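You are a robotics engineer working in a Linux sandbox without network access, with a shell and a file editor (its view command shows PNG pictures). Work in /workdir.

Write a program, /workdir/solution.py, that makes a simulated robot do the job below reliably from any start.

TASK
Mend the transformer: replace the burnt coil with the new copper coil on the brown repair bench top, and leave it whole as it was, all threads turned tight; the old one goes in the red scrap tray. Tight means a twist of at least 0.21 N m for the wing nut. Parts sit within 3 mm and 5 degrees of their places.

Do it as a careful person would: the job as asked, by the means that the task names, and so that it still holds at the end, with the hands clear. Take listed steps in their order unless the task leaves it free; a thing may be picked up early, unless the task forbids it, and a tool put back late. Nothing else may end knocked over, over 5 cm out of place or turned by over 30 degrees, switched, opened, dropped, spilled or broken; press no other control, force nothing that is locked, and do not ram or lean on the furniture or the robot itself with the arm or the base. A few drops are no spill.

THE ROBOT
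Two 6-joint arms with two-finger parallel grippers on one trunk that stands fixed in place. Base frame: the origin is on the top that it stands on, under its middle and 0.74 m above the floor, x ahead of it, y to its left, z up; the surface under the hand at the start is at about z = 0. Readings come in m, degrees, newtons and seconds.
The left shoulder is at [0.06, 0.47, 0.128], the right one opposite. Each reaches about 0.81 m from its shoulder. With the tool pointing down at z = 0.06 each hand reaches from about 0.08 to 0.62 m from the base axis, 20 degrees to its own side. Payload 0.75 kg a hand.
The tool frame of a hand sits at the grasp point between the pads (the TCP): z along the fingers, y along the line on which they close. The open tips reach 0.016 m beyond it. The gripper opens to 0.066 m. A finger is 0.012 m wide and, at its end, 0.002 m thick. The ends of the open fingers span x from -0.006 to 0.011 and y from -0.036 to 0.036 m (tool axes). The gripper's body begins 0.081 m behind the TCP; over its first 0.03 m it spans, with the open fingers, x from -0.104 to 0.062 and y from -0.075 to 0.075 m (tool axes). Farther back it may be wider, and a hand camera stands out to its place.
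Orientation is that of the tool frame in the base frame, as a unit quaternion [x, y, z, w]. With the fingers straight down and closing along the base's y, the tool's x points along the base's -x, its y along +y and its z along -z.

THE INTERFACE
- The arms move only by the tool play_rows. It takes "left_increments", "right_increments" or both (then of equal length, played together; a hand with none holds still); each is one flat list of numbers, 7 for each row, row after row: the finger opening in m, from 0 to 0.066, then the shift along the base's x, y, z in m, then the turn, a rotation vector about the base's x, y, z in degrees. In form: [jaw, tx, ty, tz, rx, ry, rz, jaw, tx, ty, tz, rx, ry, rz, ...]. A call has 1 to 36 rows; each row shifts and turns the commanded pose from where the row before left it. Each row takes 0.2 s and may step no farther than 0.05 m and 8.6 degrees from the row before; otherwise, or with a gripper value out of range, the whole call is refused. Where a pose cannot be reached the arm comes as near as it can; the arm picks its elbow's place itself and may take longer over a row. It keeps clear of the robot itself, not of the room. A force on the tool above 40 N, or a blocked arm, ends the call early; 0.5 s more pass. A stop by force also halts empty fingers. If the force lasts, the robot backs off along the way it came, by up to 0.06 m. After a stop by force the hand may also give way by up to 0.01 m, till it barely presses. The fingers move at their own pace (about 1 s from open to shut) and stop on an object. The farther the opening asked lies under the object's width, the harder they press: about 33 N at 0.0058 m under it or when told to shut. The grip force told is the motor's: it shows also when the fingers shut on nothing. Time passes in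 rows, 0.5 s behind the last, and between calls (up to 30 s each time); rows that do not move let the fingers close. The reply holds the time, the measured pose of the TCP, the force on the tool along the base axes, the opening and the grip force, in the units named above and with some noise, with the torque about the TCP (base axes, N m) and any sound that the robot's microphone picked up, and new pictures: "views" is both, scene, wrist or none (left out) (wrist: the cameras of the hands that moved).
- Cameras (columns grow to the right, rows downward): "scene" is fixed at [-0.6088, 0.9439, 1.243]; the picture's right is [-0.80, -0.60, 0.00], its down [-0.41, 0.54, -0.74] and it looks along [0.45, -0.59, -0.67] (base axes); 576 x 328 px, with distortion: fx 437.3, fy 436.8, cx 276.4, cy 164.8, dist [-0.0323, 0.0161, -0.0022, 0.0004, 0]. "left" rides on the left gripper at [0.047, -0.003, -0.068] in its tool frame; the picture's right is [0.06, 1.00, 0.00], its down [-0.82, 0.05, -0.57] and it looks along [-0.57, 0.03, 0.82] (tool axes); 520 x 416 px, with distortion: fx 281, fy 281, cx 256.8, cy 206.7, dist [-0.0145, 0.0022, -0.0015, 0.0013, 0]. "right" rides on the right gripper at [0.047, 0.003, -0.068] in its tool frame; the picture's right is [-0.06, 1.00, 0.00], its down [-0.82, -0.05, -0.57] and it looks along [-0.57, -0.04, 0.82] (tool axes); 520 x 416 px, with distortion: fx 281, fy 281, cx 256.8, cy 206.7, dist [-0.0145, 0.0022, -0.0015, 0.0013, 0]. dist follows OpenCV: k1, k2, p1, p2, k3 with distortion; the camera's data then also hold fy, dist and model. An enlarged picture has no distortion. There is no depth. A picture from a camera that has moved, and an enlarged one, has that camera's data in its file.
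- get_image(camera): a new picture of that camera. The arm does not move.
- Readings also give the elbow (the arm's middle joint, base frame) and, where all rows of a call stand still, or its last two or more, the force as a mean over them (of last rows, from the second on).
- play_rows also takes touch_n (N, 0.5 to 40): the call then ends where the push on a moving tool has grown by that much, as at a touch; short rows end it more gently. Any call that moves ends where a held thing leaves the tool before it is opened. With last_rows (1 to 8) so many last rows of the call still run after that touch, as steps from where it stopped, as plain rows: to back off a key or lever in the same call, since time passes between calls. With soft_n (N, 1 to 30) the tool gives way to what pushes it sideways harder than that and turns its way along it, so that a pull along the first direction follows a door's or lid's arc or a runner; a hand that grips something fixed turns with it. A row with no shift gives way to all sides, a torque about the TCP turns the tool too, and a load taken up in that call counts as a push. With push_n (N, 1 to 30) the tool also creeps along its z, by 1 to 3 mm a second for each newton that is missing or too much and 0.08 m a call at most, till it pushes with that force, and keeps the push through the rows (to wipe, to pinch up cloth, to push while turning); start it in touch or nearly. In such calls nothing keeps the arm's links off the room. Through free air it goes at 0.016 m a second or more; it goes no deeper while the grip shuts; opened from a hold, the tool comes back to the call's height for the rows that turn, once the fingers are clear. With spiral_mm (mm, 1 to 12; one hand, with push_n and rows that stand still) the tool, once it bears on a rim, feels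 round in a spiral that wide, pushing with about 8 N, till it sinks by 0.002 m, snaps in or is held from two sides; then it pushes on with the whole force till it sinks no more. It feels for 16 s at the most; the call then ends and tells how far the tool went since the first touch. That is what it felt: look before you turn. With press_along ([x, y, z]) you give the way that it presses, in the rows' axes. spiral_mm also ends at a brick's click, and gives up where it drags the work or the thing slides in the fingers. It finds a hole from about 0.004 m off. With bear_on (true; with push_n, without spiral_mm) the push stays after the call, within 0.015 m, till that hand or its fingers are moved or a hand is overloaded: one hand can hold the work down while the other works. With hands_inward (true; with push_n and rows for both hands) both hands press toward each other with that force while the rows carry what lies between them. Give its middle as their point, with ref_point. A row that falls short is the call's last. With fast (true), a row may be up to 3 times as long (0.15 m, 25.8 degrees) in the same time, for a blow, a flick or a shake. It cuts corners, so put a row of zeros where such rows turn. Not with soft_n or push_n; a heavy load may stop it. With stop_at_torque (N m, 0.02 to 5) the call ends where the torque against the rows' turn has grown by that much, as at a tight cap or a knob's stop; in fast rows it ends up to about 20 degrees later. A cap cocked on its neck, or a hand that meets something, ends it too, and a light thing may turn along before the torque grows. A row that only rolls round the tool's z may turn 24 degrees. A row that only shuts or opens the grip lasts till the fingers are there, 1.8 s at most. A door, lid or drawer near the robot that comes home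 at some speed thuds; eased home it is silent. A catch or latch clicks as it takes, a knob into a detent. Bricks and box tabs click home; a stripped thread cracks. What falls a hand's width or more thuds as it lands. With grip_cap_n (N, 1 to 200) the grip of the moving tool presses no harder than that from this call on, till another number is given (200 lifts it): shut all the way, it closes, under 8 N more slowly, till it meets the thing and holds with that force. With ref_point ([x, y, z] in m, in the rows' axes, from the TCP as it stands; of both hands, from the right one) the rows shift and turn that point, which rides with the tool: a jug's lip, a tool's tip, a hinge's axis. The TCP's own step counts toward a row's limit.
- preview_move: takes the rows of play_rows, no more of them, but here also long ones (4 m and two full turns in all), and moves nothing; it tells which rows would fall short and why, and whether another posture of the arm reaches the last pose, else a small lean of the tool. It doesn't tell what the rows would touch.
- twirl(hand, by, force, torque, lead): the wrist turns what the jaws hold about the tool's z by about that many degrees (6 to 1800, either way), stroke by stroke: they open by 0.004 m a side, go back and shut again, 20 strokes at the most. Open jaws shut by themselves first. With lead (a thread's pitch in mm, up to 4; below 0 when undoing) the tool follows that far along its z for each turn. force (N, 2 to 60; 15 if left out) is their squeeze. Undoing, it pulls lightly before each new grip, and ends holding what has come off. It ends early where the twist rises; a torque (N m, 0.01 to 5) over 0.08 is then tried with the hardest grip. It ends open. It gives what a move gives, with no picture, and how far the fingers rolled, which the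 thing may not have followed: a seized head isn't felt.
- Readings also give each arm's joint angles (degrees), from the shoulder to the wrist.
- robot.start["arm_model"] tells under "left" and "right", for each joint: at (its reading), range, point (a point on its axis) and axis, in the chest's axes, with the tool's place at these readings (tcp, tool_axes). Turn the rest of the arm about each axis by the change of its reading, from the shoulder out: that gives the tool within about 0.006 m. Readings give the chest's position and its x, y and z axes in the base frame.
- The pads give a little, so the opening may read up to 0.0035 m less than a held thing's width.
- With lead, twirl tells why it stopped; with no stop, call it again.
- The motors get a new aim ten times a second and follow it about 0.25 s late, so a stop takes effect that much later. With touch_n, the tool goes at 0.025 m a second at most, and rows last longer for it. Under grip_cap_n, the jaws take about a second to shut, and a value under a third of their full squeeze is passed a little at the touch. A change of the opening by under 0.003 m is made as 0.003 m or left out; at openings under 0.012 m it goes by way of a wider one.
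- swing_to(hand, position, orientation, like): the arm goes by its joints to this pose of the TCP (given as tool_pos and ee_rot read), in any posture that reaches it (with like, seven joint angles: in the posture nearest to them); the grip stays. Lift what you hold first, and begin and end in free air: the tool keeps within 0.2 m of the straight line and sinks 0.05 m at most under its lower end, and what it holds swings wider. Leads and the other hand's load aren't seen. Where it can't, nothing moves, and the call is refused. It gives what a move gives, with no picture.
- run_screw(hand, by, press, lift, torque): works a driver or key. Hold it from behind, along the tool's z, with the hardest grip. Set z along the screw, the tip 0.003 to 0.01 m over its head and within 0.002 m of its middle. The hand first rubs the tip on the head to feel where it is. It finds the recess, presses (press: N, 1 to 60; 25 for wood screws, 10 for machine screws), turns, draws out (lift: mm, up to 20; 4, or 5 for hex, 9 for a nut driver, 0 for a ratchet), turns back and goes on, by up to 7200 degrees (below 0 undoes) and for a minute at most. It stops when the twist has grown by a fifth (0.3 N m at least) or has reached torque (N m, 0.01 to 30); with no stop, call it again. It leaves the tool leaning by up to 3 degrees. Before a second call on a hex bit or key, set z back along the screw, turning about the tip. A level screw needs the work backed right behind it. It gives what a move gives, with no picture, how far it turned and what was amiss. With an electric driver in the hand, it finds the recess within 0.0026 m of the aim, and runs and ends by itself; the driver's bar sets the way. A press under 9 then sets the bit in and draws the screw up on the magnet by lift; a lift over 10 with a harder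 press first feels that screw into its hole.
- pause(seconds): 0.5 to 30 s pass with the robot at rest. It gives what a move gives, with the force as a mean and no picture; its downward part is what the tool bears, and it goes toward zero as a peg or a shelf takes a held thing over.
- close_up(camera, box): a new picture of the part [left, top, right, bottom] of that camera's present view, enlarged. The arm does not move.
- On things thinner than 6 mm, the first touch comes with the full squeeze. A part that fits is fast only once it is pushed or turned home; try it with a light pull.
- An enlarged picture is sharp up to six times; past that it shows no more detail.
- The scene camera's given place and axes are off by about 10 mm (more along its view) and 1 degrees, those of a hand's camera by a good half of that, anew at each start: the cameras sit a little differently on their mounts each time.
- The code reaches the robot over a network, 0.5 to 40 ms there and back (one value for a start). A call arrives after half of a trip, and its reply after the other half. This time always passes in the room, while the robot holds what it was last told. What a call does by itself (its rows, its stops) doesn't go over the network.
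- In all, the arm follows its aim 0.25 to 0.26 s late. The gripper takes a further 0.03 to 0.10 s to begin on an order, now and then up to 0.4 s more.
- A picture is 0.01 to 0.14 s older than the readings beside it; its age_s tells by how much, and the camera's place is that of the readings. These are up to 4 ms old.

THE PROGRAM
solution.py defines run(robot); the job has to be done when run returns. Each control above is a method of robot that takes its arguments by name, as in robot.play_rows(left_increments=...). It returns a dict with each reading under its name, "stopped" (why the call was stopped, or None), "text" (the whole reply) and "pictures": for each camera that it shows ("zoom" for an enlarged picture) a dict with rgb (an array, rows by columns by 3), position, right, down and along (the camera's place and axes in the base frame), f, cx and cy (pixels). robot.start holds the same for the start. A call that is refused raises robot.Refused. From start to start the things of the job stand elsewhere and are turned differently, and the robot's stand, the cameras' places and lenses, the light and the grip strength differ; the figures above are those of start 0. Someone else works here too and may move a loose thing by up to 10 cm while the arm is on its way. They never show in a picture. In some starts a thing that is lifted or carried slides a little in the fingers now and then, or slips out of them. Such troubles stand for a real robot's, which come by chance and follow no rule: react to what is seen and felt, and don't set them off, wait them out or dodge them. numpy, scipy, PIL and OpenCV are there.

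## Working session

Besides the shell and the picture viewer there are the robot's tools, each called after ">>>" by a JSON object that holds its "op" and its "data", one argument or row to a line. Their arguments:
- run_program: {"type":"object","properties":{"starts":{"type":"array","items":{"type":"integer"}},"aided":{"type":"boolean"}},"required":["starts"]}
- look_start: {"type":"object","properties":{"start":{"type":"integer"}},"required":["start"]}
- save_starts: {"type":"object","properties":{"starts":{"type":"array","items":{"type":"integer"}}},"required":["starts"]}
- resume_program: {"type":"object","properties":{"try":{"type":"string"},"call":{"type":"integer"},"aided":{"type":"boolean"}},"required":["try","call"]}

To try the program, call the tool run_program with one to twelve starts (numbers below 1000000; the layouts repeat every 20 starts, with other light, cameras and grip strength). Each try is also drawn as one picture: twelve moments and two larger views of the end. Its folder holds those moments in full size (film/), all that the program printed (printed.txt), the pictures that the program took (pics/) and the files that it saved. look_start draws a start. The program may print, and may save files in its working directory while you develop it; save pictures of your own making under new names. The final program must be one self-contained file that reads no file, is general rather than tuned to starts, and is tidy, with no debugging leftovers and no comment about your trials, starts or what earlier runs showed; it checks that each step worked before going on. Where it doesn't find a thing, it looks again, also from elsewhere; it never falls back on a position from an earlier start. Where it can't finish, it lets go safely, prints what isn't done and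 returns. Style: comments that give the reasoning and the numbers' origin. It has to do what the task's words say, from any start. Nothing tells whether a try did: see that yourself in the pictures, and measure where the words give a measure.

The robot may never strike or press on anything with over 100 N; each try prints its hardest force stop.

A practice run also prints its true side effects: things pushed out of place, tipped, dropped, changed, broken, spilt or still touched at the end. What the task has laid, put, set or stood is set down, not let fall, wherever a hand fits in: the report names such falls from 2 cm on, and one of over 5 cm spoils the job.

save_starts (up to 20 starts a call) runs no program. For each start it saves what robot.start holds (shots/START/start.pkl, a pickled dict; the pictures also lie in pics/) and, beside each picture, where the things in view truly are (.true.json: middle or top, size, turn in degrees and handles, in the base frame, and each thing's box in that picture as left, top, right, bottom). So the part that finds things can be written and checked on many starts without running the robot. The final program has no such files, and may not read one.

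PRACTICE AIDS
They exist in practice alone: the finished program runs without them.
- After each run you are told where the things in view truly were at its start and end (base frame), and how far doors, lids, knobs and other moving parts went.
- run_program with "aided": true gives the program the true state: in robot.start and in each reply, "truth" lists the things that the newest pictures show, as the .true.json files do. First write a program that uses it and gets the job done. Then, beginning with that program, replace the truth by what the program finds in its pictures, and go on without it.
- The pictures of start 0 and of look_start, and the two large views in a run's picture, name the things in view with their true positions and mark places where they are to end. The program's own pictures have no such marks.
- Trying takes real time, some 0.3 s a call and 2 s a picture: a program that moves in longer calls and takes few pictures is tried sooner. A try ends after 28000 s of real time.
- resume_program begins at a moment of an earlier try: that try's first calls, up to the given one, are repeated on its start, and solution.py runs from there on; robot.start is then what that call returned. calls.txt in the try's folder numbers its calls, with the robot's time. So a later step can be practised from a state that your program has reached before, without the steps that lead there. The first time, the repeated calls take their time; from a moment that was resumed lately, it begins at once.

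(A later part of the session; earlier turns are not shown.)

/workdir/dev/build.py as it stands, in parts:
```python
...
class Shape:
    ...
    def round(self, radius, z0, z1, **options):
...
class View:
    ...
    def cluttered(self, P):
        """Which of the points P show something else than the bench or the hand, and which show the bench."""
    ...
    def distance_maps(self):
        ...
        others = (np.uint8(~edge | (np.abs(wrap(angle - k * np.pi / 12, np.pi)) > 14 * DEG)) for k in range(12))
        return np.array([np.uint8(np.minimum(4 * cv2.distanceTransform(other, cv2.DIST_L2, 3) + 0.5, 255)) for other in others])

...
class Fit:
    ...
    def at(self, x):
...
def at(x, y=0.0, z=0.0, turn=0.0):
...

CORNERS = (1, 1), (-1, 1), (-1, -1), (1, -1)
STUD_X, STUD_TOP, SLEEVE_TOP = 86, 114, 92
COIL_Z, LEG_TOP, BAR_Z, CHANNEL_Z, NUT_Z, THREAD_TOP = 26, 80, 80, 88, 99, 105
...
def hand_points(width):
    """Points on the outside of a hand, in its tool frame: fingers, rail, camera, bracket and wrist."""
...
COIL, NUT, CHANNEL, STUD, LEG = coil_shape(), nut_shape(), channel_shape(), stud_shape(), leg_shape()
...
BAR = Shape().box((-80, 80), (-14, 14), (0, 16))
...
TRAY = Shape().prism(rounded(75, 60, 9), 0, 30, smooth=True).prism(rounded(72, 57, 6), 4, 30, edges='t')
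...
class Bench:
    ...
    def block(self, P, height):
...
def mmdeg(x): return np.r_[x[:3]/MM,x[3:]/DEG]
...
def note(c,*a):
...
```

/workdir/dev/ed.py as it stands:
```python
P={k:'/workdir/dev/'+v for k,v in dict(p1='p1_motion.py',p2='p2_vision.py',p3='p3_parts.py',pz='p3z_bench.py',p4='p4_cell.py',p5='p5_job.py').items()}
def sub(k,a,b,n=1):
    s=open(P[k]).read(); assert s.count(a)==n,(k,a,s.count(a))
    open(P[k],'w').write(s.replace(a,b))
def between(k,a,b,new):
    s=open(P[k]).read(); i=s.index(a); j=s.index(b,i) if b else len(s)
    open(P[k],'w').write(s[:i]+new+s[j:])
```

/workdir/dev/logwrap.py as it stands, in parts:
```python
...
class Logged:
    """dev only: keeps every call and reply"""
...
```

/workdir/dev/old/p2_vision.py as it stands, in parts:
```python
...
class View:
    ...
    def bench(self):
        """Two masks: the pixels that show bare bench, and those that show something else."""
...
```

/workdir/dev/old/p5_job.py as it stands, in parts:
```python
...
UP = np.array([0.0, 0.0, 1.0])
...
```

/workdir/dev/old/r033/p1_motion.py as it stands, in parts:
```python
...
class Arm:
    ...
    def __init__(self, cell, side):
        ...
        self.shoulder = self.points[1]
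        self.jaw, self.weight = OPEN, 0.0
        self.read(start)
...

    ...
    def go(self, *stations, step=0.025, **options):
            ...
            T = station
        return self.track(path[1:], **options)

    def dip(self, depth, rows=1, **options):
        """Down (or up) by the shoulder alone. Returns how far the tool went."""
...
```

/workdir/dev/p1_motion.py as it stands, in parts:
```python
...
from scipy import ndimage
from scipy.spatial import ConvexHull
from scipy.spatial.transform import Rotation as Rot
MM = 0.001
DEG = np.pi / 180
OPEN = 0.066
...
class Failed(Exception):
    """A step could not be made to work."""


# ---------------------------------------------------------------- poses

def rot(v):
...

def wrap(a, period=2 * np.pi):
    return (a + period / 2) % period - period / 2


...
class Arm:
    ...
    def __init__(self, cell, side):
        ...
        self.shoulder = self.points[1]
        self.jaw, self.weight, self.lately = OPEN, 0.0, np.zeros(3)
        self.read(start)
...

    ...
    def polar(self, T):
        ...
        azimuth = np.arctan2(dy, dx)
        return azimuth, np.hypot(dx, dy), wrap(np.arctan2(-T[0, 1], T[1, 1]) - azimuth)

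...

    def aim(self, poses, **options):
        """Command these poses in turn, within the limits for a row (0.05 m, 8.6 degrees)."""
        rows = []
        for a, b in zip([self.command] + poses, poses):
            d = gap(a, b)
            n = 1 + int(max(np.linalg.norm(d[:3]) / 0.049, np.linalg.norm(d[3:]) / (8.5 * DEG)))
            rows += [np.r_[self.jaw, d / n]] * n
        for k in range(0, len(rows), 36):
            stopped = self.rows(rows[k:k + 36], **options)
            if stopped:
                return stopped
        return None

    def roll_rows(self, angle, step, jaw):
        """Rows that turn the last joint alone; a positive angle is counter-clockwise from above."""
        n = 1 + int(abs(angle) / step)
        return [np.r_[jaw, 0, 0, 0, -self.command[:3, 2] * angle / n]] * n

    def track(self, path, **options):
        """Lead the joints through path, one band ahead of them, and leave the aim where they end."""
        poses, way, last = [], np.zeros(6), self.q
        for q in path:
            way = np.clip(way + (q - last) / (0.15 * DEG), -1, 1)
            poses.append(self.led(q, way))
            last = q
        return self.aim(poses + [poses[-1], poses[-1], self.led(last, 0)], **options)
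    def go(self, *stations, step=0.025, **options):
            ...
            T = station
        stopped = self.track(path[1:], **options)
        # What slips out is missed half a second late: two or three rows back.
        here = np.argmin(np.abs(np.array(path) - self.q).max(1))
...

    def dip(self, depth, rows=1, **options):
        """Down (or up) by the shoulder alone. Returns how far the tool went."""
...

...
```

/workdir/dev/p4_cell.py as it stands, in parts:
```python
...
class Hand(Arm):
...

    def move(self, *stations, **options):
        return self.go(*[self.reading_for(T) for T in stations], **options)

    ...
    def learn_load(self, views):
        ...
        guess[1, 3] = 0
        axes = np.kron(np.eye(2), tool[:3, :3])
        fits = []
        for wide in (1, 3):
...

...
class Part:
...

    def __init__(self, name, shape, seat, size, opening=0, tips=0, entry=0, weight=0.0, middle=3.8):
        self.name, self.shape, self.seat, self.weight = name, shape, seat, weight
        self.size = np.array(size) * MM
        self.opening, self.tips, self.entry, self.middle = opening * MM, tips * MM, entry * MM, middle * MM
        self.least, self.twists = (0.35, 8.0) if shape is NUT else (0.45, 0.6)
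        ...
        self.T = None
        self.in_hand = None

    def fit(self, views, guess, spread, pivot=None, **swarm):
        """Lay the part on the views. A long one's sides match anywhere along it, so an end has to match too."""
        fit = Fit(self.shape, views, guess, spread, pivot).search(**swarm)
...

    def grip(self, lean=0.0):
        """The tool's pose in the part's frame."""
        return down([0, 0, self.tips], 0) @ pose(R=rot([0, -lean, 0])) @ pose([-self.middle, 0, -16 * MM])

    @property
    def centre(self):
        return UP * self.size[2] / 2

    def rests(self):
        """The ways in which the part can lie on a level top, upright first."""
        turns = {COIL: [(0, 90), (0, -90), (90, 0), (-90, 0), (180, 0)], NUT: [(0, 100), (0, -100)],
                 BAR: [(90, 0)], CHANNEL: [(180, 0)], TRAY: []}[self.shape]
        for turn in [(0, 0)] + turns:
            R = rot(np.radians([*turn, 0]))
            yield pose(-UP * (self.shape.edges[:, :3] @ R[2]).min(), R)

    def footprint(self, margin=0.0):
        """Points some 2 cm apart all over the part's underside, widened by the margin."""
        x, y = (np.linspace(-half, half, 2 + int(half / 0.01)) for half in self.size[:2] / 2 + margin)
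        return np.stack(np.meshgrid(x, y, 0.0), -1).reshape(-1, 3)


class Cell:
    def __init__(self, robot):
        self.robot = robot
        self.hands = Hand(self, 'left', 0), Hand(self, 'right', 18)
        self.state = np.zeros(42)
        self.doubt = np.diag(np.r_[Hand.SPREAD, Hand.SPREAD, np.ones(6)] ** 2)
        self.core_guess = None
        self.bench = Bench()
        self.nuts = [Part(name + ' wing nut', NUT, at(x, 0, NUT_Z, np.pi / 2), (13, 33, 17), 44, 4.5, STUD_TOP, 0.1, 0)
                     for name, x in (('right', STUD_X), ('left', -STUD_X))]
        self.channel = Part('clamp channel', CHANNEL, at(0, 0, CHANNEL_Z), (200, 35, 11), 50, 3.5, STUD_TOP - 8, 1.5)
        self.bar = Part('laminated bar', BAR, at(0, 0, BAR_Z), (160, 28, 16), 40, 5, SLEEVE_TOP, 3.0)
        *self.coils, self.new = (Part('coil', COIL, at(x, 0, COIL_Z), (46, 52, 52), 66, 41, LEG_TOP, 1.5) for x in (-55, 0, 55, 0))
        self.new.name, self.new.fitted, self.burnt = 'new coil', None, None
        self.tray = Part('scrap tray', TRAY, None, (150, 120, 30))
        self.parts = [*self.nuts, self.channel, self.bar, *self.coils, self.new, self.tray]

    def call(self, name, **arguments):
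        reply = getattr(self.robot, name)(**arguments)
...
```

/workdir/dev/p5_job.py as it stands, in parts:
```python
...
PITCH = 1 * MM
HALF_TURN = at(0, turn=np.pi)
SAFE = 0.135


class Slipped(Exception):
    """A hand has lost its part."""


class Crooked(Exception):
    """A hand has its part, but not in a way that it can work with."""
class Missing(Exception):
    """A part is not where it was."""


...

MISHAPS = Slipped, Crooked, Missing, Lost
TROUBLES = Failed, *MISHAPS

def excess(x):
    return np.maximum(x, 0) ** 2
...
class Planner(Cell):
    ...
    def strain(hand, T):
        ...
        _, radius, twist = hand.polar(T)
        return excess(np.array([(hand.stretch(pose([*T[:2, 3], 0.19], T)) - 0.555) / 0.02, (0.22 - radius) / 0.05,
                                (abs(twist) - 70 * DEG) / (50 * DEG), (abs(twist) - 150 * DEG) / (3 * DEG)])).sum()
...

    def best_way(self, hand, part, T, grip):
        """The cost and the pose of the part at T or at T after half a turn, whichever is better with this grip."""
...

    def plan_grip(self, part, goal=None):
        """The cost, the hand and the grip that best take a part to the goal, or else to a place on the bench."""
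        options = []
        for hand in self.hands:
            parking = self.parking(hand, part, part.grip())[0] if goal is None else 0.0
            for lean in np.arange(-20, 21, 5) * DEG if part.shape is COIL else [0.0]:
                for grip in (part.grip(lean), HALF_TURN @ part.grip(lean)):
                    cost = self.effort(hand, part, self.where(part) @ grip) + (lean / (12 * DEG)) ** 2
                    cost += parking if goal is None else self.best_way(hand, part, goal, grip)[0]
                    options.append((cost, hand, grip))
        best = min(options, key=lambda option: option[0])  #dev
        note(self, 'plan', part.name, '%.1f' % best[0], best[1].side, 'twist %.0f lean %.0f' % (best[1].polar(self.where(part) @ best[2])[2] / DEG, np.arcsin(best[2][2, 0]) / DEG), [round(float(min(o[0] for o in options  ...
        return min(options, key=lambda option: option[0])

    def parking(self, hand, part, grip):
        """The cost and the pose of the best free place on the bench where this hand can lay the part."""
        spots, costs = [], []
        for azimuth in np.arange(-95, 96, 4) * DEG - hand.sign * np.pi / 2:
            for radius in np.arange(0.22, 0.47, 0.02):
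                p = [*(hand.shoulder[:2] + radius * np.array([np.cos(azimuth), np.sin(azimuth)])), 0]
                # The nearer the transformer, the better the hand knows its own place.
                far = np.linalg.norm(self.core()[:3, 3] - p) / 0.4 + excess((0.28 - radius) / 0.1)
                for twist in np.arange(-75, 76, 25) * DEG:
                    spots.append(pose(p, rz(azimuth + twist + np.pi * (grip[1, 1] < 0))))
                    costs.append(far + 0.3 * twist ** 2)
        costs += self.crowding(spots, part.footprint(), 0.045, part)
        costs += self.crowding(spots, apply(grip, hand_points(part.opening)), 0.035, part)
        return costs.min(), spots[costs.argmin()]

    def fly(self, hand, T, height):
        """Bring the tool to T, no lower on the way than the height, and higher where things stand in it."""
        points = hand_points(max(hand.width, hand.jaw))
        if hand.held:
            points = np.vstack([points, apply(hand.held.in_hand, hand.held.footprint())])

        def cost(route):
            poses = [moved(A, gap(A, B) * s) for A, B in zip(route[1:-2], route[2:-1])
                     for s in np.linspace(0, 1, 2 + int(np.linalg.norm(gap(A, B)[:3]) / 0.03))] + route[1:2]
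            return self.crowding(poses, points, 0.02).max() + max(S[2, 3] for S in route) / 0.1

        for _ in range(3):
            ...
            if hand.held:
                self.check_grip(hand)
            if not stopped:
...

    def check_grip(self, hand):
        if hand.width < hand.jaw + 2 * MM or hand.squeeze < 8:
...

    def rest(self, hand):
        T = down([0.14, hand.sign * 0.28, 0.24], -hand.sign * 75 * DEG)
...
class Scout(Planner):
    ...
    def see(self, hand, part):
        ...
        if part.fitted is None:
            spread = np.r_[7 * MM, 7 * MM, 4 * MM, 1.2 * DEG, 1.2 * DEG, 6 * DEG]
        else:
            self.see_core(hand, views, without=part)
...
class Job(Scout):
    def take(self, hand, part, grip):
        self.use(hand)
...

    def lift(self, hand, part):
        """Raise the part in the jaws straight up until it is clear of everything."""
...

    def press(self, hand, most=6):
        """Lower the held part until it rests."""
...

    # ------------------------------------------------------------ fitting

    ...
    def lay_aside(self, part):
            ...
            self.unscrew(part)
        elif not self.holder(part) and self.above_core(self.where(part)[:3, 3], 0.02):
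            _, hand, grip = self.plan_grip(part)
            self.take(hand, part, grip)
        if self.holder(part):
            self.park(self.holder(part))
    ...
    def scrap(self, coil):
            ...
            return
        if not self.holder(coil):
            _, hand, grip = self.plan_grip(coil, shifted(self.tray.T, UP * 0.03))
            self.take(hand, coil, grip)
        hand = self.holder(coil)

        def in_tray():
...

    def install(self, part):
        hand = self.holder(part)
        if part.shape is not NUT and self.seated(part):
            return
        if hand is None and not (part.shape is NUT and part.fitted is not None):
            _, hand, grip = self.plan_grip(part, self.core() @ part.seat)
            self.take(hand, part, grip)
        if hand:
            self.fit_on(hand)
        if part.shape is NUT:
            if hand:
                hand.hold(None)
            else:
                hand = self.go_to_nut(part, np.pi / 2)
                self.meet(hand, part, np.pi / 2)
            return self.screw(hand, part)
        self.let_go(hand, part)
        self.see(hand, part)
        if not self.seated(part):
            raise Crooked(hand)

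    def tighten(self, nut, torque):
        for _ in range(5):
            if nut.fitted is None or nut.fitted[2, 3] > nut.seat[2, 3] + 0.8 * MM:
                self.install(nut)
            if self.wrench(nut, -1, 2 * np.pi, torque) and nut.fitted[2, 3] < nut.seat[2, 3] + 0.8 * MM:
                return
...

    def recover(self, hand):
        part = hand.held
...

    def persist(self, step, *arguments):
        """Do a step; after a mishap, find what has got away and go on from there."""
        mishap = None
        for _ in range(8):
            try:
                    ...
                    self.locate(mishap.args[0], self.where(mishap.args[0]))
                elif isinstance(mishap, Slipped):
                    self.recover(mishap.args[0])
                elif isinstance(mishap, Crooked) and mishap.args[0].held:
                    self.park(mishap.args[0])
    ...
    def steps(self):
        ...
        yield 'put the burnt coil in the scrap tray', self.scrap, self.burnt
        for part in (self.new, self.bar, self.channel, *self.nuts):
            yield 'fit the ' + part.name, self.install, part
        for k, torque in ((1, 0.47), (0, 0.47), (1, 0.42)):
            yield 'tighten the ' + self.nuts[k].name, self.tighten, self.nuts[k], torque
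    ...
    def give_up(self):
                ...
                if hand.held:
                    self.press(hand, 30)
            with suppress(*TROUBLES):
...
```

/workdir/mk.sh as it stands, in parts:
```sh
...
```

View /tmp/m.png

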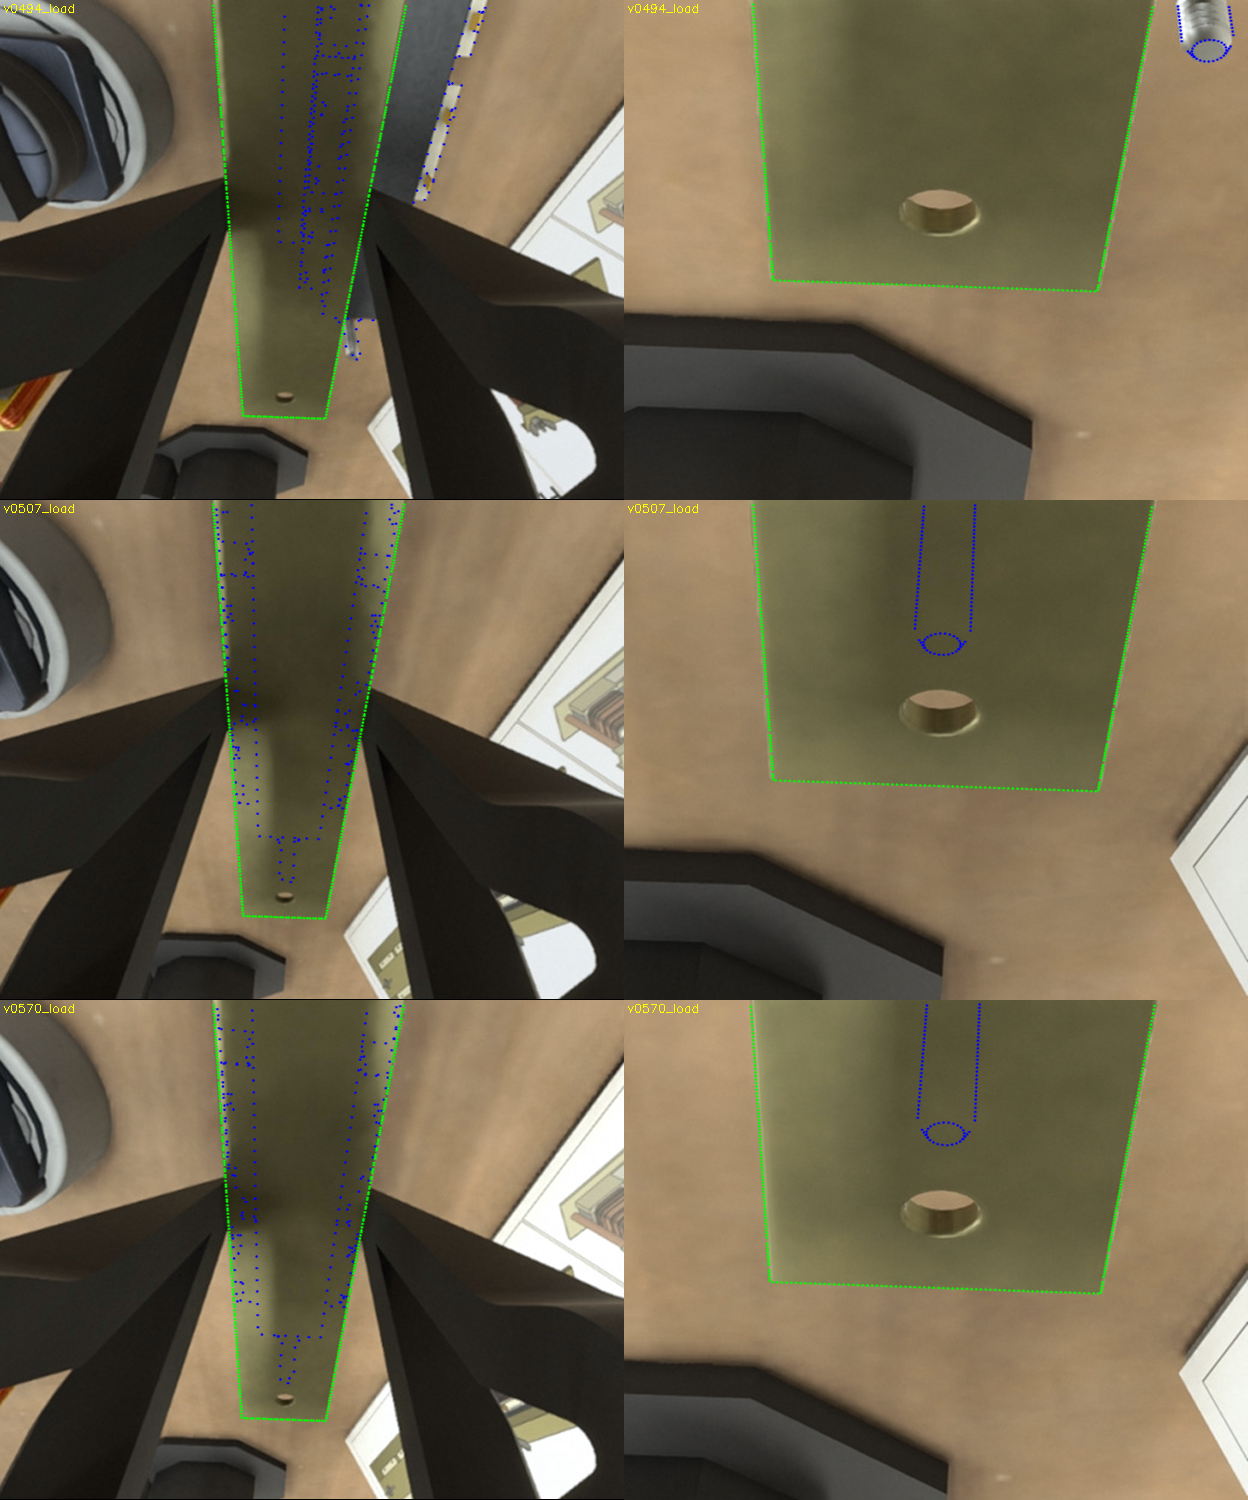

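```bash
cd /workdir; for d in runs/03[2-6]_*; do [ -f $d/notes.txt ] && awk -v d=$d '/entered/{n++} /checkpoint/{ if(n) printf "%s:%d ", $5, n; n=0} END{print " " d}' $d/notes.txt; done | grep : ; cat > /tmp/k.py <<'EOF'
import sys,types,pickle; sys.path.insert(0,'/workdir/dev')
exec(open('/workdir/dev/t8.py').read().split("if __name__")[0])
start=pickle.load(open('/workdir/shots/14/start.pkl','rb'))
c=Job(types.SimpleNamespace(start=start)); h=c.hands[1]
for r in (0.12,0.14,0.16,0.168,0.18,0.2,0.22):
  for z in (0.02,0.057,0.068,0.1):
    T=down([0.06+r*0.8,-0.47+r*0.6,z],0); q=h.ik(T,h.q); print(r,z,'%.3f'%h.stretch(T),np.degrees(q).round(0))
print(h.shoulder)
EOF
python3 /tmp/k.py; grep -l "meet the robot" runs/03*/calls.txt; python3 - <<'EOF'
import pickle,glob,re,collections
for f in sorted(glob.glob('/workdir/runs/03[2-6]*/log.pkl')):
    L=pickle.load(open(f,'rb')); out=[]
    for k,(n,kw,r) in enumerate(L):
        m=re.search(r'(\w+) hand out of reach.*?\((.*)\)',r.get('text',''))
        if m: out.append((k,m.group(1),m.group(2)[:80],r[m.group(1)+'_tool_pos'],r[m.group(1)+'_joint angles'][3]))
    if out: print(f,len(out),out[0],out[-1])
EOF
```

```text
07:1 08:1 09:1 10:1 11:1  runs/032_start0
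07:2 08:1 09:1 10:2 11:1  runs/032_start1
07:1 08:1 09:1 10:1 11:1  runs/033_start10
07:1 08:1 09:1 10:1 11:1  runs/033_start12
07:1 08:1 09:1 10:1 11:1  runs/033_start2
07:1 08:1 09:1 10:1 11:1  runs/033_start4
07:1 08:1 09:1 10:1 11:1  runs/033_start5
07:1 08:1 09:1 10:1 11:2  runs/034_start18
07:1 08:1 09:1 10:1 11:1  runs/034_start19
07:1 08:1 09:1 10:1 11:1  runs/035_start15
07:1 08:1 09:1 10:1 11:1  runs/035_start16
07:1 08:1 :8  runs/035_start17
07:1 08:1 09:1 10:1 11:2  runs/035_start38
07:1 08:1 09:1 10:1 11:1  runs/035_start8
07:1 08:1 09:1 10:1 11:1  runs/035_start9
07:1 08:1 09:1 10:1 11:1  runs/036_start11
07:1 08:1 09:1 10:1 11:1  runs/036_start13
07:1 08:1 09:1 10:1 11:1  runs/036_start14
07:1 08:1 09:1 10:1 11:1  runs/036_start17
07:1 08:1 09:1 10:1 11:1  runs/036_start3
07:2 08:1 09:7 10:1 11:1  runs/036_start6
07:1 08:1 09:1 10:1 11:1  runs/036_start7
0.12 0.02 0.151 [ 37. -32. 162.   0.  50.  37.]
0.12 0.057 0.176 [ 37. -39. 157.   0.  62.  37.]
0.12 0.068 0.184 [ 37. -41. 156.   0.  65.  37.]
0.12 0.1 0.210 [ 37. -45. 151.   0.  74.  37.]
0.14 0.02 0.167 [ 37. -26. 159.   0.  47.  37.]
0.14 0.057 0.190 [ 37. -34. 155.   0.  59.  37.]
0.14 0.068 0.198 [ 37. -35. 153.   0.  62.  37.]
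0.14 0.1 0.222 [ 37. -39. 148.   0.  71.  37.]
0.16 0.02 0.185 [ 37. -22. 156.   0.  46.  37.]
0.16 0.057 0.205 [ 37. -29. 152.   0.  57.  37.]
0.16 0.068 0.213 [ 37. -30. 150.   0.  60.  37.]
0.16 0.1 0.235 [ 37. -34. 146.   0.  69.  37.]
0.168 0.02 0.192 [ 37. -20. 154.   0.  45.  37.]
0.168 0.057 0.212 [ 37. -27. 150.   0.  56.  37.]
0.168 0.068 0.219 [ 37. -28. 149.   0.  59.  37.]
0.168 0.1 0.240 [ 37. -32. 144.   0.  68.  37.]
0.18 0.02 0.202 [ 37. -17. 152.   0.  45.  37.]
0.18 0.057 0.221 [ 37. -24. 148.   0.  56.  37.]
0.18 0.068 0.228 [ 37. -26. 147.   0.  59.  37.]
0.18 0.1 0.249 [ 37. -29. 143.   0.  67.  37.]
0.2 0.02 0.220 [ 37. -13. 149.   0.  45.  37.]
0.2 0.057 0.238 [ 37. -20. 145.   0.  55.  37.]
0.2 0.068 0.244 [ 37. -21. 144.   0.  57.  37.]
0.2 0.1 0.264 [ 37. -25. 140.   0.  65.  37.]
0.22 0.02 0.238 [ 37.  -9. 145.   0.  45.  37.]
0.22 0.057 0.255 [ 37. -15. 141.   0.  54.  37.]
0.22 0.068 0.261 [ 37. -17. 140.   0.  57.  37.]
0.22 0.1 0.279 [ 37. -21. 136.   0.  64.  37.]
[ 0.06 -0.47  0.13]
/workdir/runs/036_start14/log.pkl 17 (378, 'right', "row 2: the arm would meet the robot's body; short by 0.011 m and 0.0 degrees", [0.1992, -0.373, 0.0689], 149.7) (394, 'right', "row 1: the arm would meet the robot's body; short by 0.01 m and 2.0 degrees", [0.1981, -0.374, 0.0673], 150.0)
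```

```bash
cd /workdir; cp dev/exp.py dev/exp_job.py; cat > dev/exp.py <<'EOF'

def run(robot):
    robot=Logged(robot)
    c=Job(robot); c.clock=0
    for h in c.hands: h.sync()
    c.rest(c.hands[0]); h=c.hands[1]
    def preview(T):
        route=[h.command]+h.route(T,0.25)[1:]
        rows=[]
        for a,b in zip(route,route[1:]): rows+=[0.066,*(gap(a,b)/ROW_UNITS).tolist()]
        t=time.time(); r=robot.preview_move(right_increments=rows); return r,len(route)-1,time.time()-t
    for r in (0.168,0.25):
        res,n,dt=preview(down([0.06+r*0.8,-0.47+r*0.6,0.057],-35*DEG)); print(n,dt,{k:v for k,v in res.items() if k!='pictures'})
    for z in (0.02,0.057):
      for tw in range(-135,136,45):
        out=[]
        for r in np.arange(0.13,0.26,0.02):
            res,n,dt=preview(down([0.06+r*0.8,-0.47+r*0.6,z],(37+tw)*DEG)); 
            import re
            m=re.findall(r'short by ([\d.]+) m',res['text']); out.append(m[-1] if m else '-')
        print(z,tw,*out)
EOF
sh mk.sh
```

```text
(no output)
```

>>> {"op": "run_program", "data": {
  "starts": [14]
}}

```text
start 14: the program ran to its end; ended at 8 s after 103 calls; force stops 0; side effects: none; picture: runs/037_start14/film.png
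truly, at the start (base frame, m): copper coil middle [0.255, 0.015, 0.056], turned -90.0 degrees; copper coil middle [0.195, -0.374, 0.03], turned -38.0 degrees; copper coil middle [0.255, -0.095, 0.056], turned -90.0 degrees; clamp channel middle [0.255, -0.04, 0.093], turned -90.0 degrees; wing nut middle [0.255, 0.046, 0.107], turned -90.0 degrees; wing nut middle [0.255, -0.126, 0.107], turned -90.0 degrees; burnt coil middle [0.255, -0.04, 0.056], turned -90.0 degrees; red scrap tray top [0.285, 0.235, 0.004], turned -90.0 degrees; leaflet middle [0.454, -0.175, 0.133], turned -90.0 degrees; transformer core middle [0.255, -0.04, 0.057], turned -90.0 degrees; red scrap tray middle [0.285, 0.235, 0.015], turned -90.0 degrees; yellow wound tooth middle [-0.015, -0.3, 0.034], turned -84.0 degrees
truly, at the end (base frame, m): copper coil middle [0.255, 0.015, 0.056], turned -90.0 degrees; copper coil middle [0.195, -0.374, 0.03], turned -38.0 degrees; copper coil middle [0.255, -0.095, 0.056], turned -90.0 degrees; clamp channel middle [0.255, -0.04, 0.093], turned -90.0 degrees; wing nut middle [0.255, 0.046, 0.107], turned -90.0 degrees; wing nut middle [0.255, -0.126, 0.107], turned -90.0 degrees; burnt coil middle [0.255, -0.04, 0.056], turned -90.0 degrees; red scrap tray top [0.285, 0.235, 0.004], turned -90.0 degrees; leaflet middle [0.454, -0.175, 0.133], turned -90.0 degrees; transformer core middle [0.255, -0.04, 0.057], turned -90.0 degrees; red scrap tray middle [0.285, 0.235, 0.015], turned -90.0 degrees; yellow wound tooth middle [-0.015, -0.3, 0.034], turned -84.0 degrees
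3 0.3333618640899658 {'stopped': None, 'text': "right hand would fall short: row 3 (row 3: the arm would meet the robot's body; short by 0.011 m and 0.0 degrees; no clear posture reaches the last pose from here; it does with the tool turned by [-12.0, 9.0, 0.0] degrees about the base axes)", 'right hand would fall short': "row 3 (row 3: the arm would meet the robot's body; short by 0.011 m and 0.0 degrees; no clear posture reaches the last pose from here; it does with the tool turned by [-12.0, 9.0, 0.0] degrees about the base axes)"}
3 0.0632326602935791 {'stopped': None, 'text': 'every row is in reach', 'every row is in reach': ''}
0.02 -135 0.08 0.057 0.02 - - - -
0.02 -90 0.082 0.082 0.039 - - - -
0.02 -45 0.082 0.07 0.025 - - - -
0.02 0 0.022 - - - - - -
0.02 45 0.081 0.066 0.022 - - - -
0.02 90 0.081 0.081 0.039 - - - -
0.02 135 0.081 0.062 0.025 - - - -
0.057 -135 0.043 0.021 - - - - -
0.057 -90 0.045 0.045 - - - - -
0.057 -45 0.045 0.033 - - - - -
0.057 0 - - - - - - -
0.057 45 0.043 0.028 - - - - -
0.057 90 0.044 0.044 - - - - -
0.057 135 0.045 0.024 - - - - -
```

```bash
cd /workdir/dev; cp exp_job.py exp.py; mkdir -p old/r036; cp p*.py exp.py old/r036/; cat > /tmp/e1.py <<'EOF'
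from ed import *
# exceptions to the top
s=open(P['p5']).read(); i=s.index('class Slipped'); j=s.index('def excess'); block=s[i:j]
open(P['p5'],'w').write(s[:i]+s[j:])
sub('p1','''    """A step could not be made to work."""


''','''    """A step could not be made to work."""


'''+block)
sub('p1','''def wrap(a,''','''def heading_of(T):
    """Which way a tool's camera looks, told by the line on which the fingers close."""
    return np.arctan2(-T[0, 1], T[1, 1])


def tilt_of(T):
    """How far the z axis of a pose is from plumb, up or down."""
    return np.arccos(min(abs(T[2, 2]), 1))


def wrap(a,''')
sub('p1','wrap(np.arctan2(-T[0, 1], T[1, 1]) - azimuth)','wrap(heading_of(T) - azimuth)')
between('p1','''        stopped = self.track(path[1:], **options)
''','''    def dip(''','''        return self.track(path[1:], **options)

''')
sub('p1','self.jaw, self.weight, self.lately = OPEN, 0.0, np.zeros(3)','self.jaw, self.weight = OPEN, 0.0')
sub('p4','''    def move(self, *stations''','''    def aim(self, poses, **options):
        stopped = super().aim(poses, **options)
        if stopped and self.held:
            # What slips out is missed half a second late: two or three rows back.
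            here = np.argmin([np.abs(gap(T, self.T) * [1, 1, 1, 0.1, 0.1, 0.1]).max() for T in poses])
            self.check_grip(gap(poses[here], poses[max(here - 2, 0)])[:3])
        return stopped

    def check_grip(self, back=0.0):
        if self.width < self.jaw + 2 * MM or self.squeeze < 8:
            note(self.cell, 'GRIP', self.width, self.squeeze)  #dev
            part = self.held
            part.T = shifted(self.tool() @ part.in_hand, back)
            self.hold(None)
            self.jaw = OPEN
            raise Missing(part)

    def reaches(self, T):
        """Whether the arm can get to T, and 8 mm nearer its own shoulder, which it keeps well clear of."""
        route = [self.command] + self.route(T, 0.25)[1:-1]
        route += [self.reading_for(shifted(T, d)) for d in (0, (self.shoulder - T[:3, 3]) * [1, 1, 0] * 0.008 / self.polar(T)[1] - 0.004 * UP)]
        rows = np.concatenate([np.r_[self.jaw, gap(a, b) / ROW_UNITS] for a, b in zip(route, route[1:])])
        return 'every row is in reach' in self.cell.call('preview_move', **{self.side + '_increments': rows.tolist()})['text']

    def move(self, *stations''')
sub('p1','''class Slipped(Exception):
    """A hand has lost its part."""


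''','')
sub('p1','MISHAPS = Slipped, Crooked','MISHAPS = Crooked')
sub('p1','"""A part is not where it was."""','"""A part is not where it was, or has slipped out of the hand."""')
between('p5','    def check_grip(self, hand):','    def rest(self','')
sub('p5','self.check_grip(hand)','hand.check_grip()',4)
between('p5','    def recover(self, hand):','    def persist(','')
sub('p5','''                elif isinstance(mishap, Slipped):
                    self.recover(mishap.args[0])
''','')
sub('p5','''        mishap = None
        for _ in range(8):''','''        mishap = None
        for _ in range(12):''')

# parts
between('p4','    def grip(self, lean=0.0):','    def footprint(','''    def grip(self, lean=0.0):
        """The tool's pose in the part's frame."""
        return down([0, 0, self.tips], 0) @ pose(R=rot([0, -lean, 0])) @ pose([-PAD * (self.shape is not NUT), 0, -TIPS])

    def working_grips(self):
        """The grips with which the part can be fitted, and what each costs."""
        for lean in np.arange(-20, 21, 5) * DEG if self.shape is COIL else [0.0]:
            for turn in (np.eye(4), HALF_TURN):
                yield turn @ self.grip(lean), (lean / (12 * DEG)) ** 2

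    def makeshift_grips(self):
        """Grips from all round, good enough to bring the part to a better place or nearer to upright."""
        waist, beyond, turns, most = {COIL: (26, 3, [0, 90], 180), NUT: (11.3, 4, [-20, -10, 0, 10, 20], 180),
                                      BAR: (8, 3, [0], 30), CHANNEL: (6.5, 3, [0], 30)}[self.shape]
        for turn in turns + [turn + 180 for turn in turns]:
            for lean in np.arange(-most, most + 1, 5) * DEG:
                yield (down(UP * waist * MM, turn * DEG) @ pose(R=rot([0, lean, 0])) @ pose([-PAD, 0, beyond * MM - TIPS]),
                       (np.sin(2 * turn * DEG) / 0.7) ** 2)

    @property
    def centre(self):
        return UP * self.size[2] / 2

    @property
    def corners(self):
        return np.array([(x, y, z) for x, y in CORNERS for z in (0, 2)]) * self.size / 2

    def lying(self, turn):
        """The part turned by this rotation vector, its middle over the origin and its lowest point at zero."""
        R = rot(turn)
        return pose([*-(R @ self.centre)[:2], -(self.shape.edges[:, :3] @ R[2]).min()], R)

    def rests(self):
        """The ways in which the part can lie on a level top, upright first."""
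        turns = {COIL: [(0, 90), (0, -90), (90, 0), (-90, 0), (180, 0)], NUT: [(0, 90), (0, -90)],
                 BAR: [(90, 0)], CHANNEL: [(180, 0)], TRAY: []}[self.shape]
        return [self.lying(np.radians([*turn, 0])) for turn in [(0, 0)] + turns]

    def landing(self, grip):
        """The most upright way to set the part down from this grip: its pose as it touches, and once it rests.

        The hand can lean 42 degrees before its camera meets the bench, and 22 more are made
        up by the part, which falls back on its base from well beyond that.
        """
        axis = grip[:3, 1] * [1, 1, 0] / np.hypot(*grip[:2, 1])
        lean = np.arctan2(np.cross(UP, grip[:3, 2]) @ axis, -grip[2, 2])
        rest = np.sign(lean) * np.ceil((abs(lean) - 64 * DEG) / (np.pi / 2)) * np.pi / 2
        return self.lying(axis * np.clip(rest, lean - 42 * DEG, lean + 42 * DEG)), self.lying(axis * rest)

''')
sub('p4','entry=0, weight=0.0, middle=3.8):','entry=0, weight=0.0):')
sub('p4','self.opening, self.tips, self.entry, self.middle = opening * MM, tips * MM, entry * MM, middle * MM','self.opening, self.tips, self.entry = opening * MM, tips * MM, entry * MM')
sub('p4','STUD_TOP, 0.1, 0)','STUD_TOP, 0.1)')
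sub('p4','66, 41, LEG_TOP','66, 36, LEG_TOP')
sub('p4','''        self.in_hand = None

    def fit(''','''        self.in_hand = None
        self.missed = []

    def fit(''')
sub('p5','HALF_TURN = at(0, turn=np.pi)\n','')
sub('p3','CORNERS = (1, 1)','HALF_TURN = at(0, turn=np.pi)\nTIPS, PAD = 16 * MM, 3.8 * MM\nCORNERS = (1, 1)')
sub('p4','''        axes = np.kron(np.eye(2), tool[:3, :3])
''','''        # A nut, held by its wing tips alone, can also twist about its own axis.
        axes = block_diag(tool[:3, :3], tool[:3, :3] @ np.c_[np.cross([0, 1, 0], guess[:3, 2]), [0, 1, 0], guess[:3, 2]])
''')
sub('p1','from scipy.spatial import ConvexHull','from scipy.linalg import block_diag\nfrom scipy.spatial import ConvexHull')

# planning
between('p5','''        return excess(np.array([(hand.stretch''','    def best_way(','''        outward = T[:2, 2] @ (T[:2, 3] - hand.shoulder[:2]) / radius
        return excess(np.array([(hand.stretch(pose([*T[:2, 3], 0.19], T)) - 0.555) / 0.02, (0.22 - radius) / 0.05,
                                (abs(twist) - 70 * DEG) / (50 * DEG), (abs(twist) - 150 * DEG) / (3 * DEG),
                                (outward - 0.3) / 0.08])).sum()

    @staticmethod
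    def stoop(T):
        """A cost for a tool that leans so far that the hand's body nears the bench."""
        body = apply(T, hand_points(OPEN)[6:])
        return excess((0.018 - body[:, 2].min()) / 0.005) + excess((tilt_of(T) - 45 * DEG) / DEG) + 1e4 * (T[2, 2] > 0)

    def effort(self, hand, part, T):
        """The cost of having the tool at T to take or to leave the part."""
        room = self.clearance(apply(T, hand_points(part.opening)), part).min()
        return excess((0.02 - room) / 0.01) + excess(-room / 0.002) + self.strain(hand, T) + self.stoop(T)

''')
between('p5','    def plan_grip(','    def fly(','''    def plan_grip(self, part, goal=None):
        """The hand and the grip that best take a part to the goal, and whether it has to be laid down on the way."""
        T, options = self.where(part), []
        for hand in self.hands:
            parking = self.parking(hand, part, part.grip())[0]
            for grip, cost in part.working_grips():
                cost += parking if goal is None else self.best_way(hand, part, goal, grip)[0]
                options.append((cost + excess((tilt_of(T) - 20 * DEG) / (5 * DEG)), hand, grip, False))
            for grip, cost in part.makeshift_grips() if part.fitted is None else []:
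                if (T @ grip)[2, 2] < -0.65:
                    touch, rest = part.landing(grip)
                    cost += (15 + parking + 8 * (1 - rest[2, 2]) + (tilt_of(inv(rest) @ touch) / (20 * DEG)) ** 2 + self.stoop(touch @ grip)
                             + (tilt_of(T @ grip) / (35 * DEG)) ** 2 + ((T @ grip)[2, 1] / (0.15 if part.shape is NUT else 0.4)) ** 2)
                    options.append((cost, hand, grip, True))
        costs = [cost + self.effort(hand, part, T @ grip) + 4 * sum(np.abs(T @ grip - S).max() < 0.15 for S in part.missed)
                 for cost, hand, grip, _ in options]
        for k in np.argsort(costs)[:60]:
            _, hand, grip, makeshift = options[k]
            if costs[k] > 300:
                break
            self.use(hand)
            note(self, 'plan', part.name, '%.1f' % costs[k], hand.side, 'MAKESHIFT' * makeshift, 'twist %.0f tilt %.0f lean %.0f across %.0f' % (hand.polar(T @ grip)[2] / DEG, tilt_of(T @ grip) / DEG, np.arccos(-grip[2, 2]) / DEG, heading_of(grip) / DEG), 'others', [round(float(min([c for c, o in zip(costs, options) if o[1] is h and o[3] == m], default=-1)), 1) for m in (0, 1) for h in self.hands])  #dev
            if hand.reaches(T @ grip):
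                return hand, grip, makeshift
        raise Failed('no hand can get at the %s' % part.name)

    def parking(self, hand, part, grip):
        """The cost and the pose of the best free place on the bench where this hand can lay the part."""
        touch, rest = part.landing(grip)
        tool, spots, costs = touch @ grip, [], []
        for twist in np.arange(-100, 101, 25) * DEG:
            turn = twist - heading_of(tool)
            # A tool that leans away from the shoulder straightens the wrist; so would the next grip on a lying part.
            awkward = 0.3 * twist ** 2 + excess((rz(turn)[0] @ np.c_[tool[:3, 2], -rest[:3, 2]] - 0.1) / 0.15).sum()
            for azimuth in np.arange(-95, 96, 4) * DEG - hand.sign * np.pi / 2:
                R = rz(azimuth + turn)
                for radius in np.arange(0.22, 0.47, 0.02):
                    p = [*(hand.shoulder[:2] + radius * np.array([np.cos(azimuth), np.sin(azimuth)])), 0]
                    spots.append(pose(p, R))
                    costs.append(awkward + excess((0.28 - radius) / 0.1))
        # The nearer the transformer, the better the hand knows its own place.
        costs += np.linalg.norm(np.array(spots)[:, :3, 3] - self.core()[:3, 3], axis=1) / 0.4
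        costs += self.crowding(spots, part.footprint(), 0.045, part)
        costs += self.crowding(spots, apply(tool, hand_points(part.opening)), 0.035, part)
        return costs.min(), spots[costs.argmin()]

''')
sub('p5','apply(hand.held.in_hand, hand.held.footprint())])','apply(hand.held.in_hand, np.vstack([hand.held.footprint(), hand.held.corners]))])')
sub('p5','''            spread = np.r_[7 * MM, 7 * MM, 4 * MM, 1.2 * DEG, 1.2 * DEG, 6 * DEG]
''','''            slant = 1.2 * DEG + 0.1 * min(np.arccos(part.T[2, 2]) + tilt_of(hand.T), 50 * DEG)
            spread = np.r_[7 * MM, 7 * MM, 4 * MM, slant, slant, 6 * DEG]
''')
between('p5','    def take(self, hand, part, grip):','    def lift(','''    def over(self, part, T, margin):
        """The tool's pose T raised, in the plane of its pads, till the fingers are this far over the part."""
        up = UP - T[2, 1] * T[:3, 1]
        top = apply(self.where(part), part.corners)[:, 2].max()
        return shifted(T, up * (top + margin - apply(T, [PAD, 0, TIPS])[2]) / up[2])

    def take(self, hand, part, grip):
        hand.jaw = part.opening
        self.fly(hand, self.over(part, self.where(part) @ grip, 0.037), SAFE + 0.03)
        self.see(hand, part)
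        hand.place(self.over(part, self.where(part) @ grip, 0.012), tol=1.5 * MM, tol_z=3 * MM, tilt=1.5 * DEG, yaw=1.5 * DEG)
        self.see(hand, part)
        goal = self.where(part) @ grip
        n = hand.place(goal, tol=0.9 * MM, tol_z=1.3 * MM)
        arrived = np.linalg.norm(gap(goal, hand.tool())[:3]) < 4 * MM
        if arrived and part.shape is NUT and tilt_of(self.where(part)) > 45 * DEG:
            # One wing of a lying nut is flat on the bench, so the fingertips have to be there too.
            self.press(hand, 4 * MM, 3)
            hand.relax()
        width = np.ptp(part.shape.edges[:, :3] @ grip[:3, 1])
        if arrived:
            hand.grip(width - 9 * MM)
        note(self, 'gripped', part.name, n, hand.width, hand.squeeze, mmdeg(gap(goal, hand.tool())))  #dev
        if not arrived or abs(hand.width - width + 1.5 * MM) > 3.5 * MM:
            part.missed.append(goal)
            self.let_go(hand, part)
            raise Missing(part)
        self.lift(hand, part)

    def fetch(self, part, goal=None):
        """Take up a part that is to go to the goal. Returns the hand that holds it."""
        hand = self.holder(part)
        if hand is None:
            hand, grip, makeshift = self.plan_grip(part, goal)
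            self.take(hand, part, grip)
            if makeshift:
                raise Crooked(hand)
        return hand

''')
between('p5','    def press(self','    # ------------------------------------------------------------ fitting','''    def press(self, hand, step=8 * MM, most=6):
        """Lower the hand until it, or what it holds, rests."""
        for _ in range(most):
            height = hand.tool()[2, 3]  #dev
            went = hand.dip(step, rows=3)
            note(self, '   dip from %.1f went %.1f' % (height / MM, went / MM), hand.force)  #dev
            if went < 0.3 * step:
                break
        if hand.held:
            hand.check_grip()

    def let_go(self, hand, part):
        hand.hold(None)
        hand.relax()
        hand.grip(part.opening)
        hand.move(self.over(part, hand.tool(), 0.015), step=0.008)

    def set_down(self, hand, spot):
        part = hand.held
        self.carry(hand, shifted(spot @ part.landing(inv(part.in_hand))[0], UP * 0.04))
        self.see_load(hand)
        touch, rest = part.landing(inv(part.in_hand))
        hand.place(shifted(spot @ touch, UP * 0.008) @ inv(part.in_hand), tol=4 * MM, tol_z=3 * MM, tilt=1.5 * DEG, yaw=3 * DEG)
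        self.press(hand)
        part.T = hand.tool() @ part.in_hand @ inv(touch) @ rest
        self.let_go(hand, part)
        self.see(hand, part)

    def park(self, hand):
        """Lay the held part on a place that is seen to be free just before."""
        part = hand.held
        for _ in range(4):
            grip = inv(part.in_hand)
            cost, spot = self.parking(hand, part, grip)
            note(self, 'parking', part.name, '%.1f' % cost, mmdeg(gap(np.eye(4), spot)))  #dev
            # The load would hide the place from straight above it.
            tool = spot @ part.landing(grip)[0] @ grip
            above = down(tool[:3, 3] + UP * SAFE, heading_of(tool))
            self.fly(hand, min((above @ pose([0, y, 0]) for y in (-0.09, 0.09)), key=lambda T: self.effort(hand, part, T)), above[2, 3])
            P = apply(spot, part.footprint(0.015))
            other, bare = self.see_load(hand).cluttered(P)
            note(self, '   free?', other.sum(), bare.sum(), len(P))  #dev
            if other.sum() <= 0.15 * bare.sum():
                break
            self.bench.block(P[other], 0.07)
        self.set_down(hand, spot)

''')
sub('p5','self.press(hand, 30)','self.press(hand, most=30)')
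sub('p5','''        elif not self.holder(part) and self.above_core(self.where(part)[:3, 3], 0.02):
            _, hand, grip = self.plan_grip(part)
            self.take(hand, part, grip)
''','''        elif not self.holder(part) and self.above_core(self.where(part)[:3, 3], 0.02):
            self.fetch(part)
''')
sub('p5','''        if not self.holder(coil):
            _, hand, grip = self.plan_grip(coil, shifted(self.tray.T, UP * 0.03))
            self.take(hand, coil, grip)
        hand = self.holder(coil)
''','''        hand = self.fetch(coil, shifted(self.tray.T, UP * 0.03))
''')
between('p5','    def install(self, part):','    def tighten(','''    def install(self, part):
        if self.seated(part):
            return
        hand = self.fetch(part, self.core() @ part.seat)
        self.fit_on(hand)
        self.let_go(hand, part)
        self.see(hand, part)
        if not self.seated(part):
            raise Crooked(hand)

    def screw_on(self, nut):
        if nut.fitted is None:
            hand = self.fetch(nut, self.core() @ nut.seat)
            self.fit_on(hand)
            hand.hold(None)
        else:
            hand = self.go_to_nut(nut, np.pi / 2)
            self.meet(hand, nut, np.pi / 2)
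        self.screw(hand, nut)

''')
sub('p5','                self.install(nut)\n','                self.screw_on(nut)\n')
sub('p5','''        for part in (self.new, self.bar, self.channel, *self.nuts):
            yield 'fit the ' + part.name, self.install, part
''','''        for part in (self.new, self.bar, self.channel):
            yield 'fit the ' + part.name, self.install, part
        for nut in self.nuts:
            yield 'screw on the ' + nut.name, self.screw_on, nut
''')
sub('p2','np.uint8(np.minimum(4 * cv2.distanceTransform(other, cv2.DIST_L2, 3) + 0.5, 255))','np.uint8(4 * np.minimum(cv2.distanceTransform(other, cv2.DIST_L2, 3), 63) + 0.5)')
EOF
PYTHONPATH=. python3 /tmp/e1.py; cd ..; sh mk.sh; grep -n "def over\|over(" dev/p5_job.py | head -20
```

```text
437:    def over(self, part, T, margin):
445:        self.fly(hand, self.over(part, self.where(part) @ grip, 0.037), SAFE + 0.03)
447:        hand.place(self.over(part, self.where(part) @ grip, 0.012), tol=1.5 * MM, tol_z=3 * MM, tilt=1.5 * DEG, yaw=1.5 * DEG)
509:        hand.move(self.over(part, hand.tool(), 0.015), step=0.008)
553:        def over(z, aside=(0, 0)):
557:            return hand.place(over(z, aside) @ inv(part.in_hand), tol=tol, yaw=yaw, point=part.in_hand[:3, 3])
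562:        self.carry(hand, over(high, beside))
572:                error = gap(hand.tool() @ part.in_hand, over(part.entry + 3.5 * MM, aside))
594:            part.fitted = inv(self.core()) @ over(THREAD_TOP * MM)
596:            stopped = hand.move(over(seat[2, 3] + 2 * MM) @ inv(part.in_hand), step=0.005)
597:            note(self, 'down', stopped, mmdeg(gap(over(seat[2, 3]), hand.tool() @ part.in_hand)), hand.force)  #dev
600:        note(self, 'rests', mmdeg(gap(over(seat[2, 3]), hand.tool() @ part.in_hand)))  #dev
```

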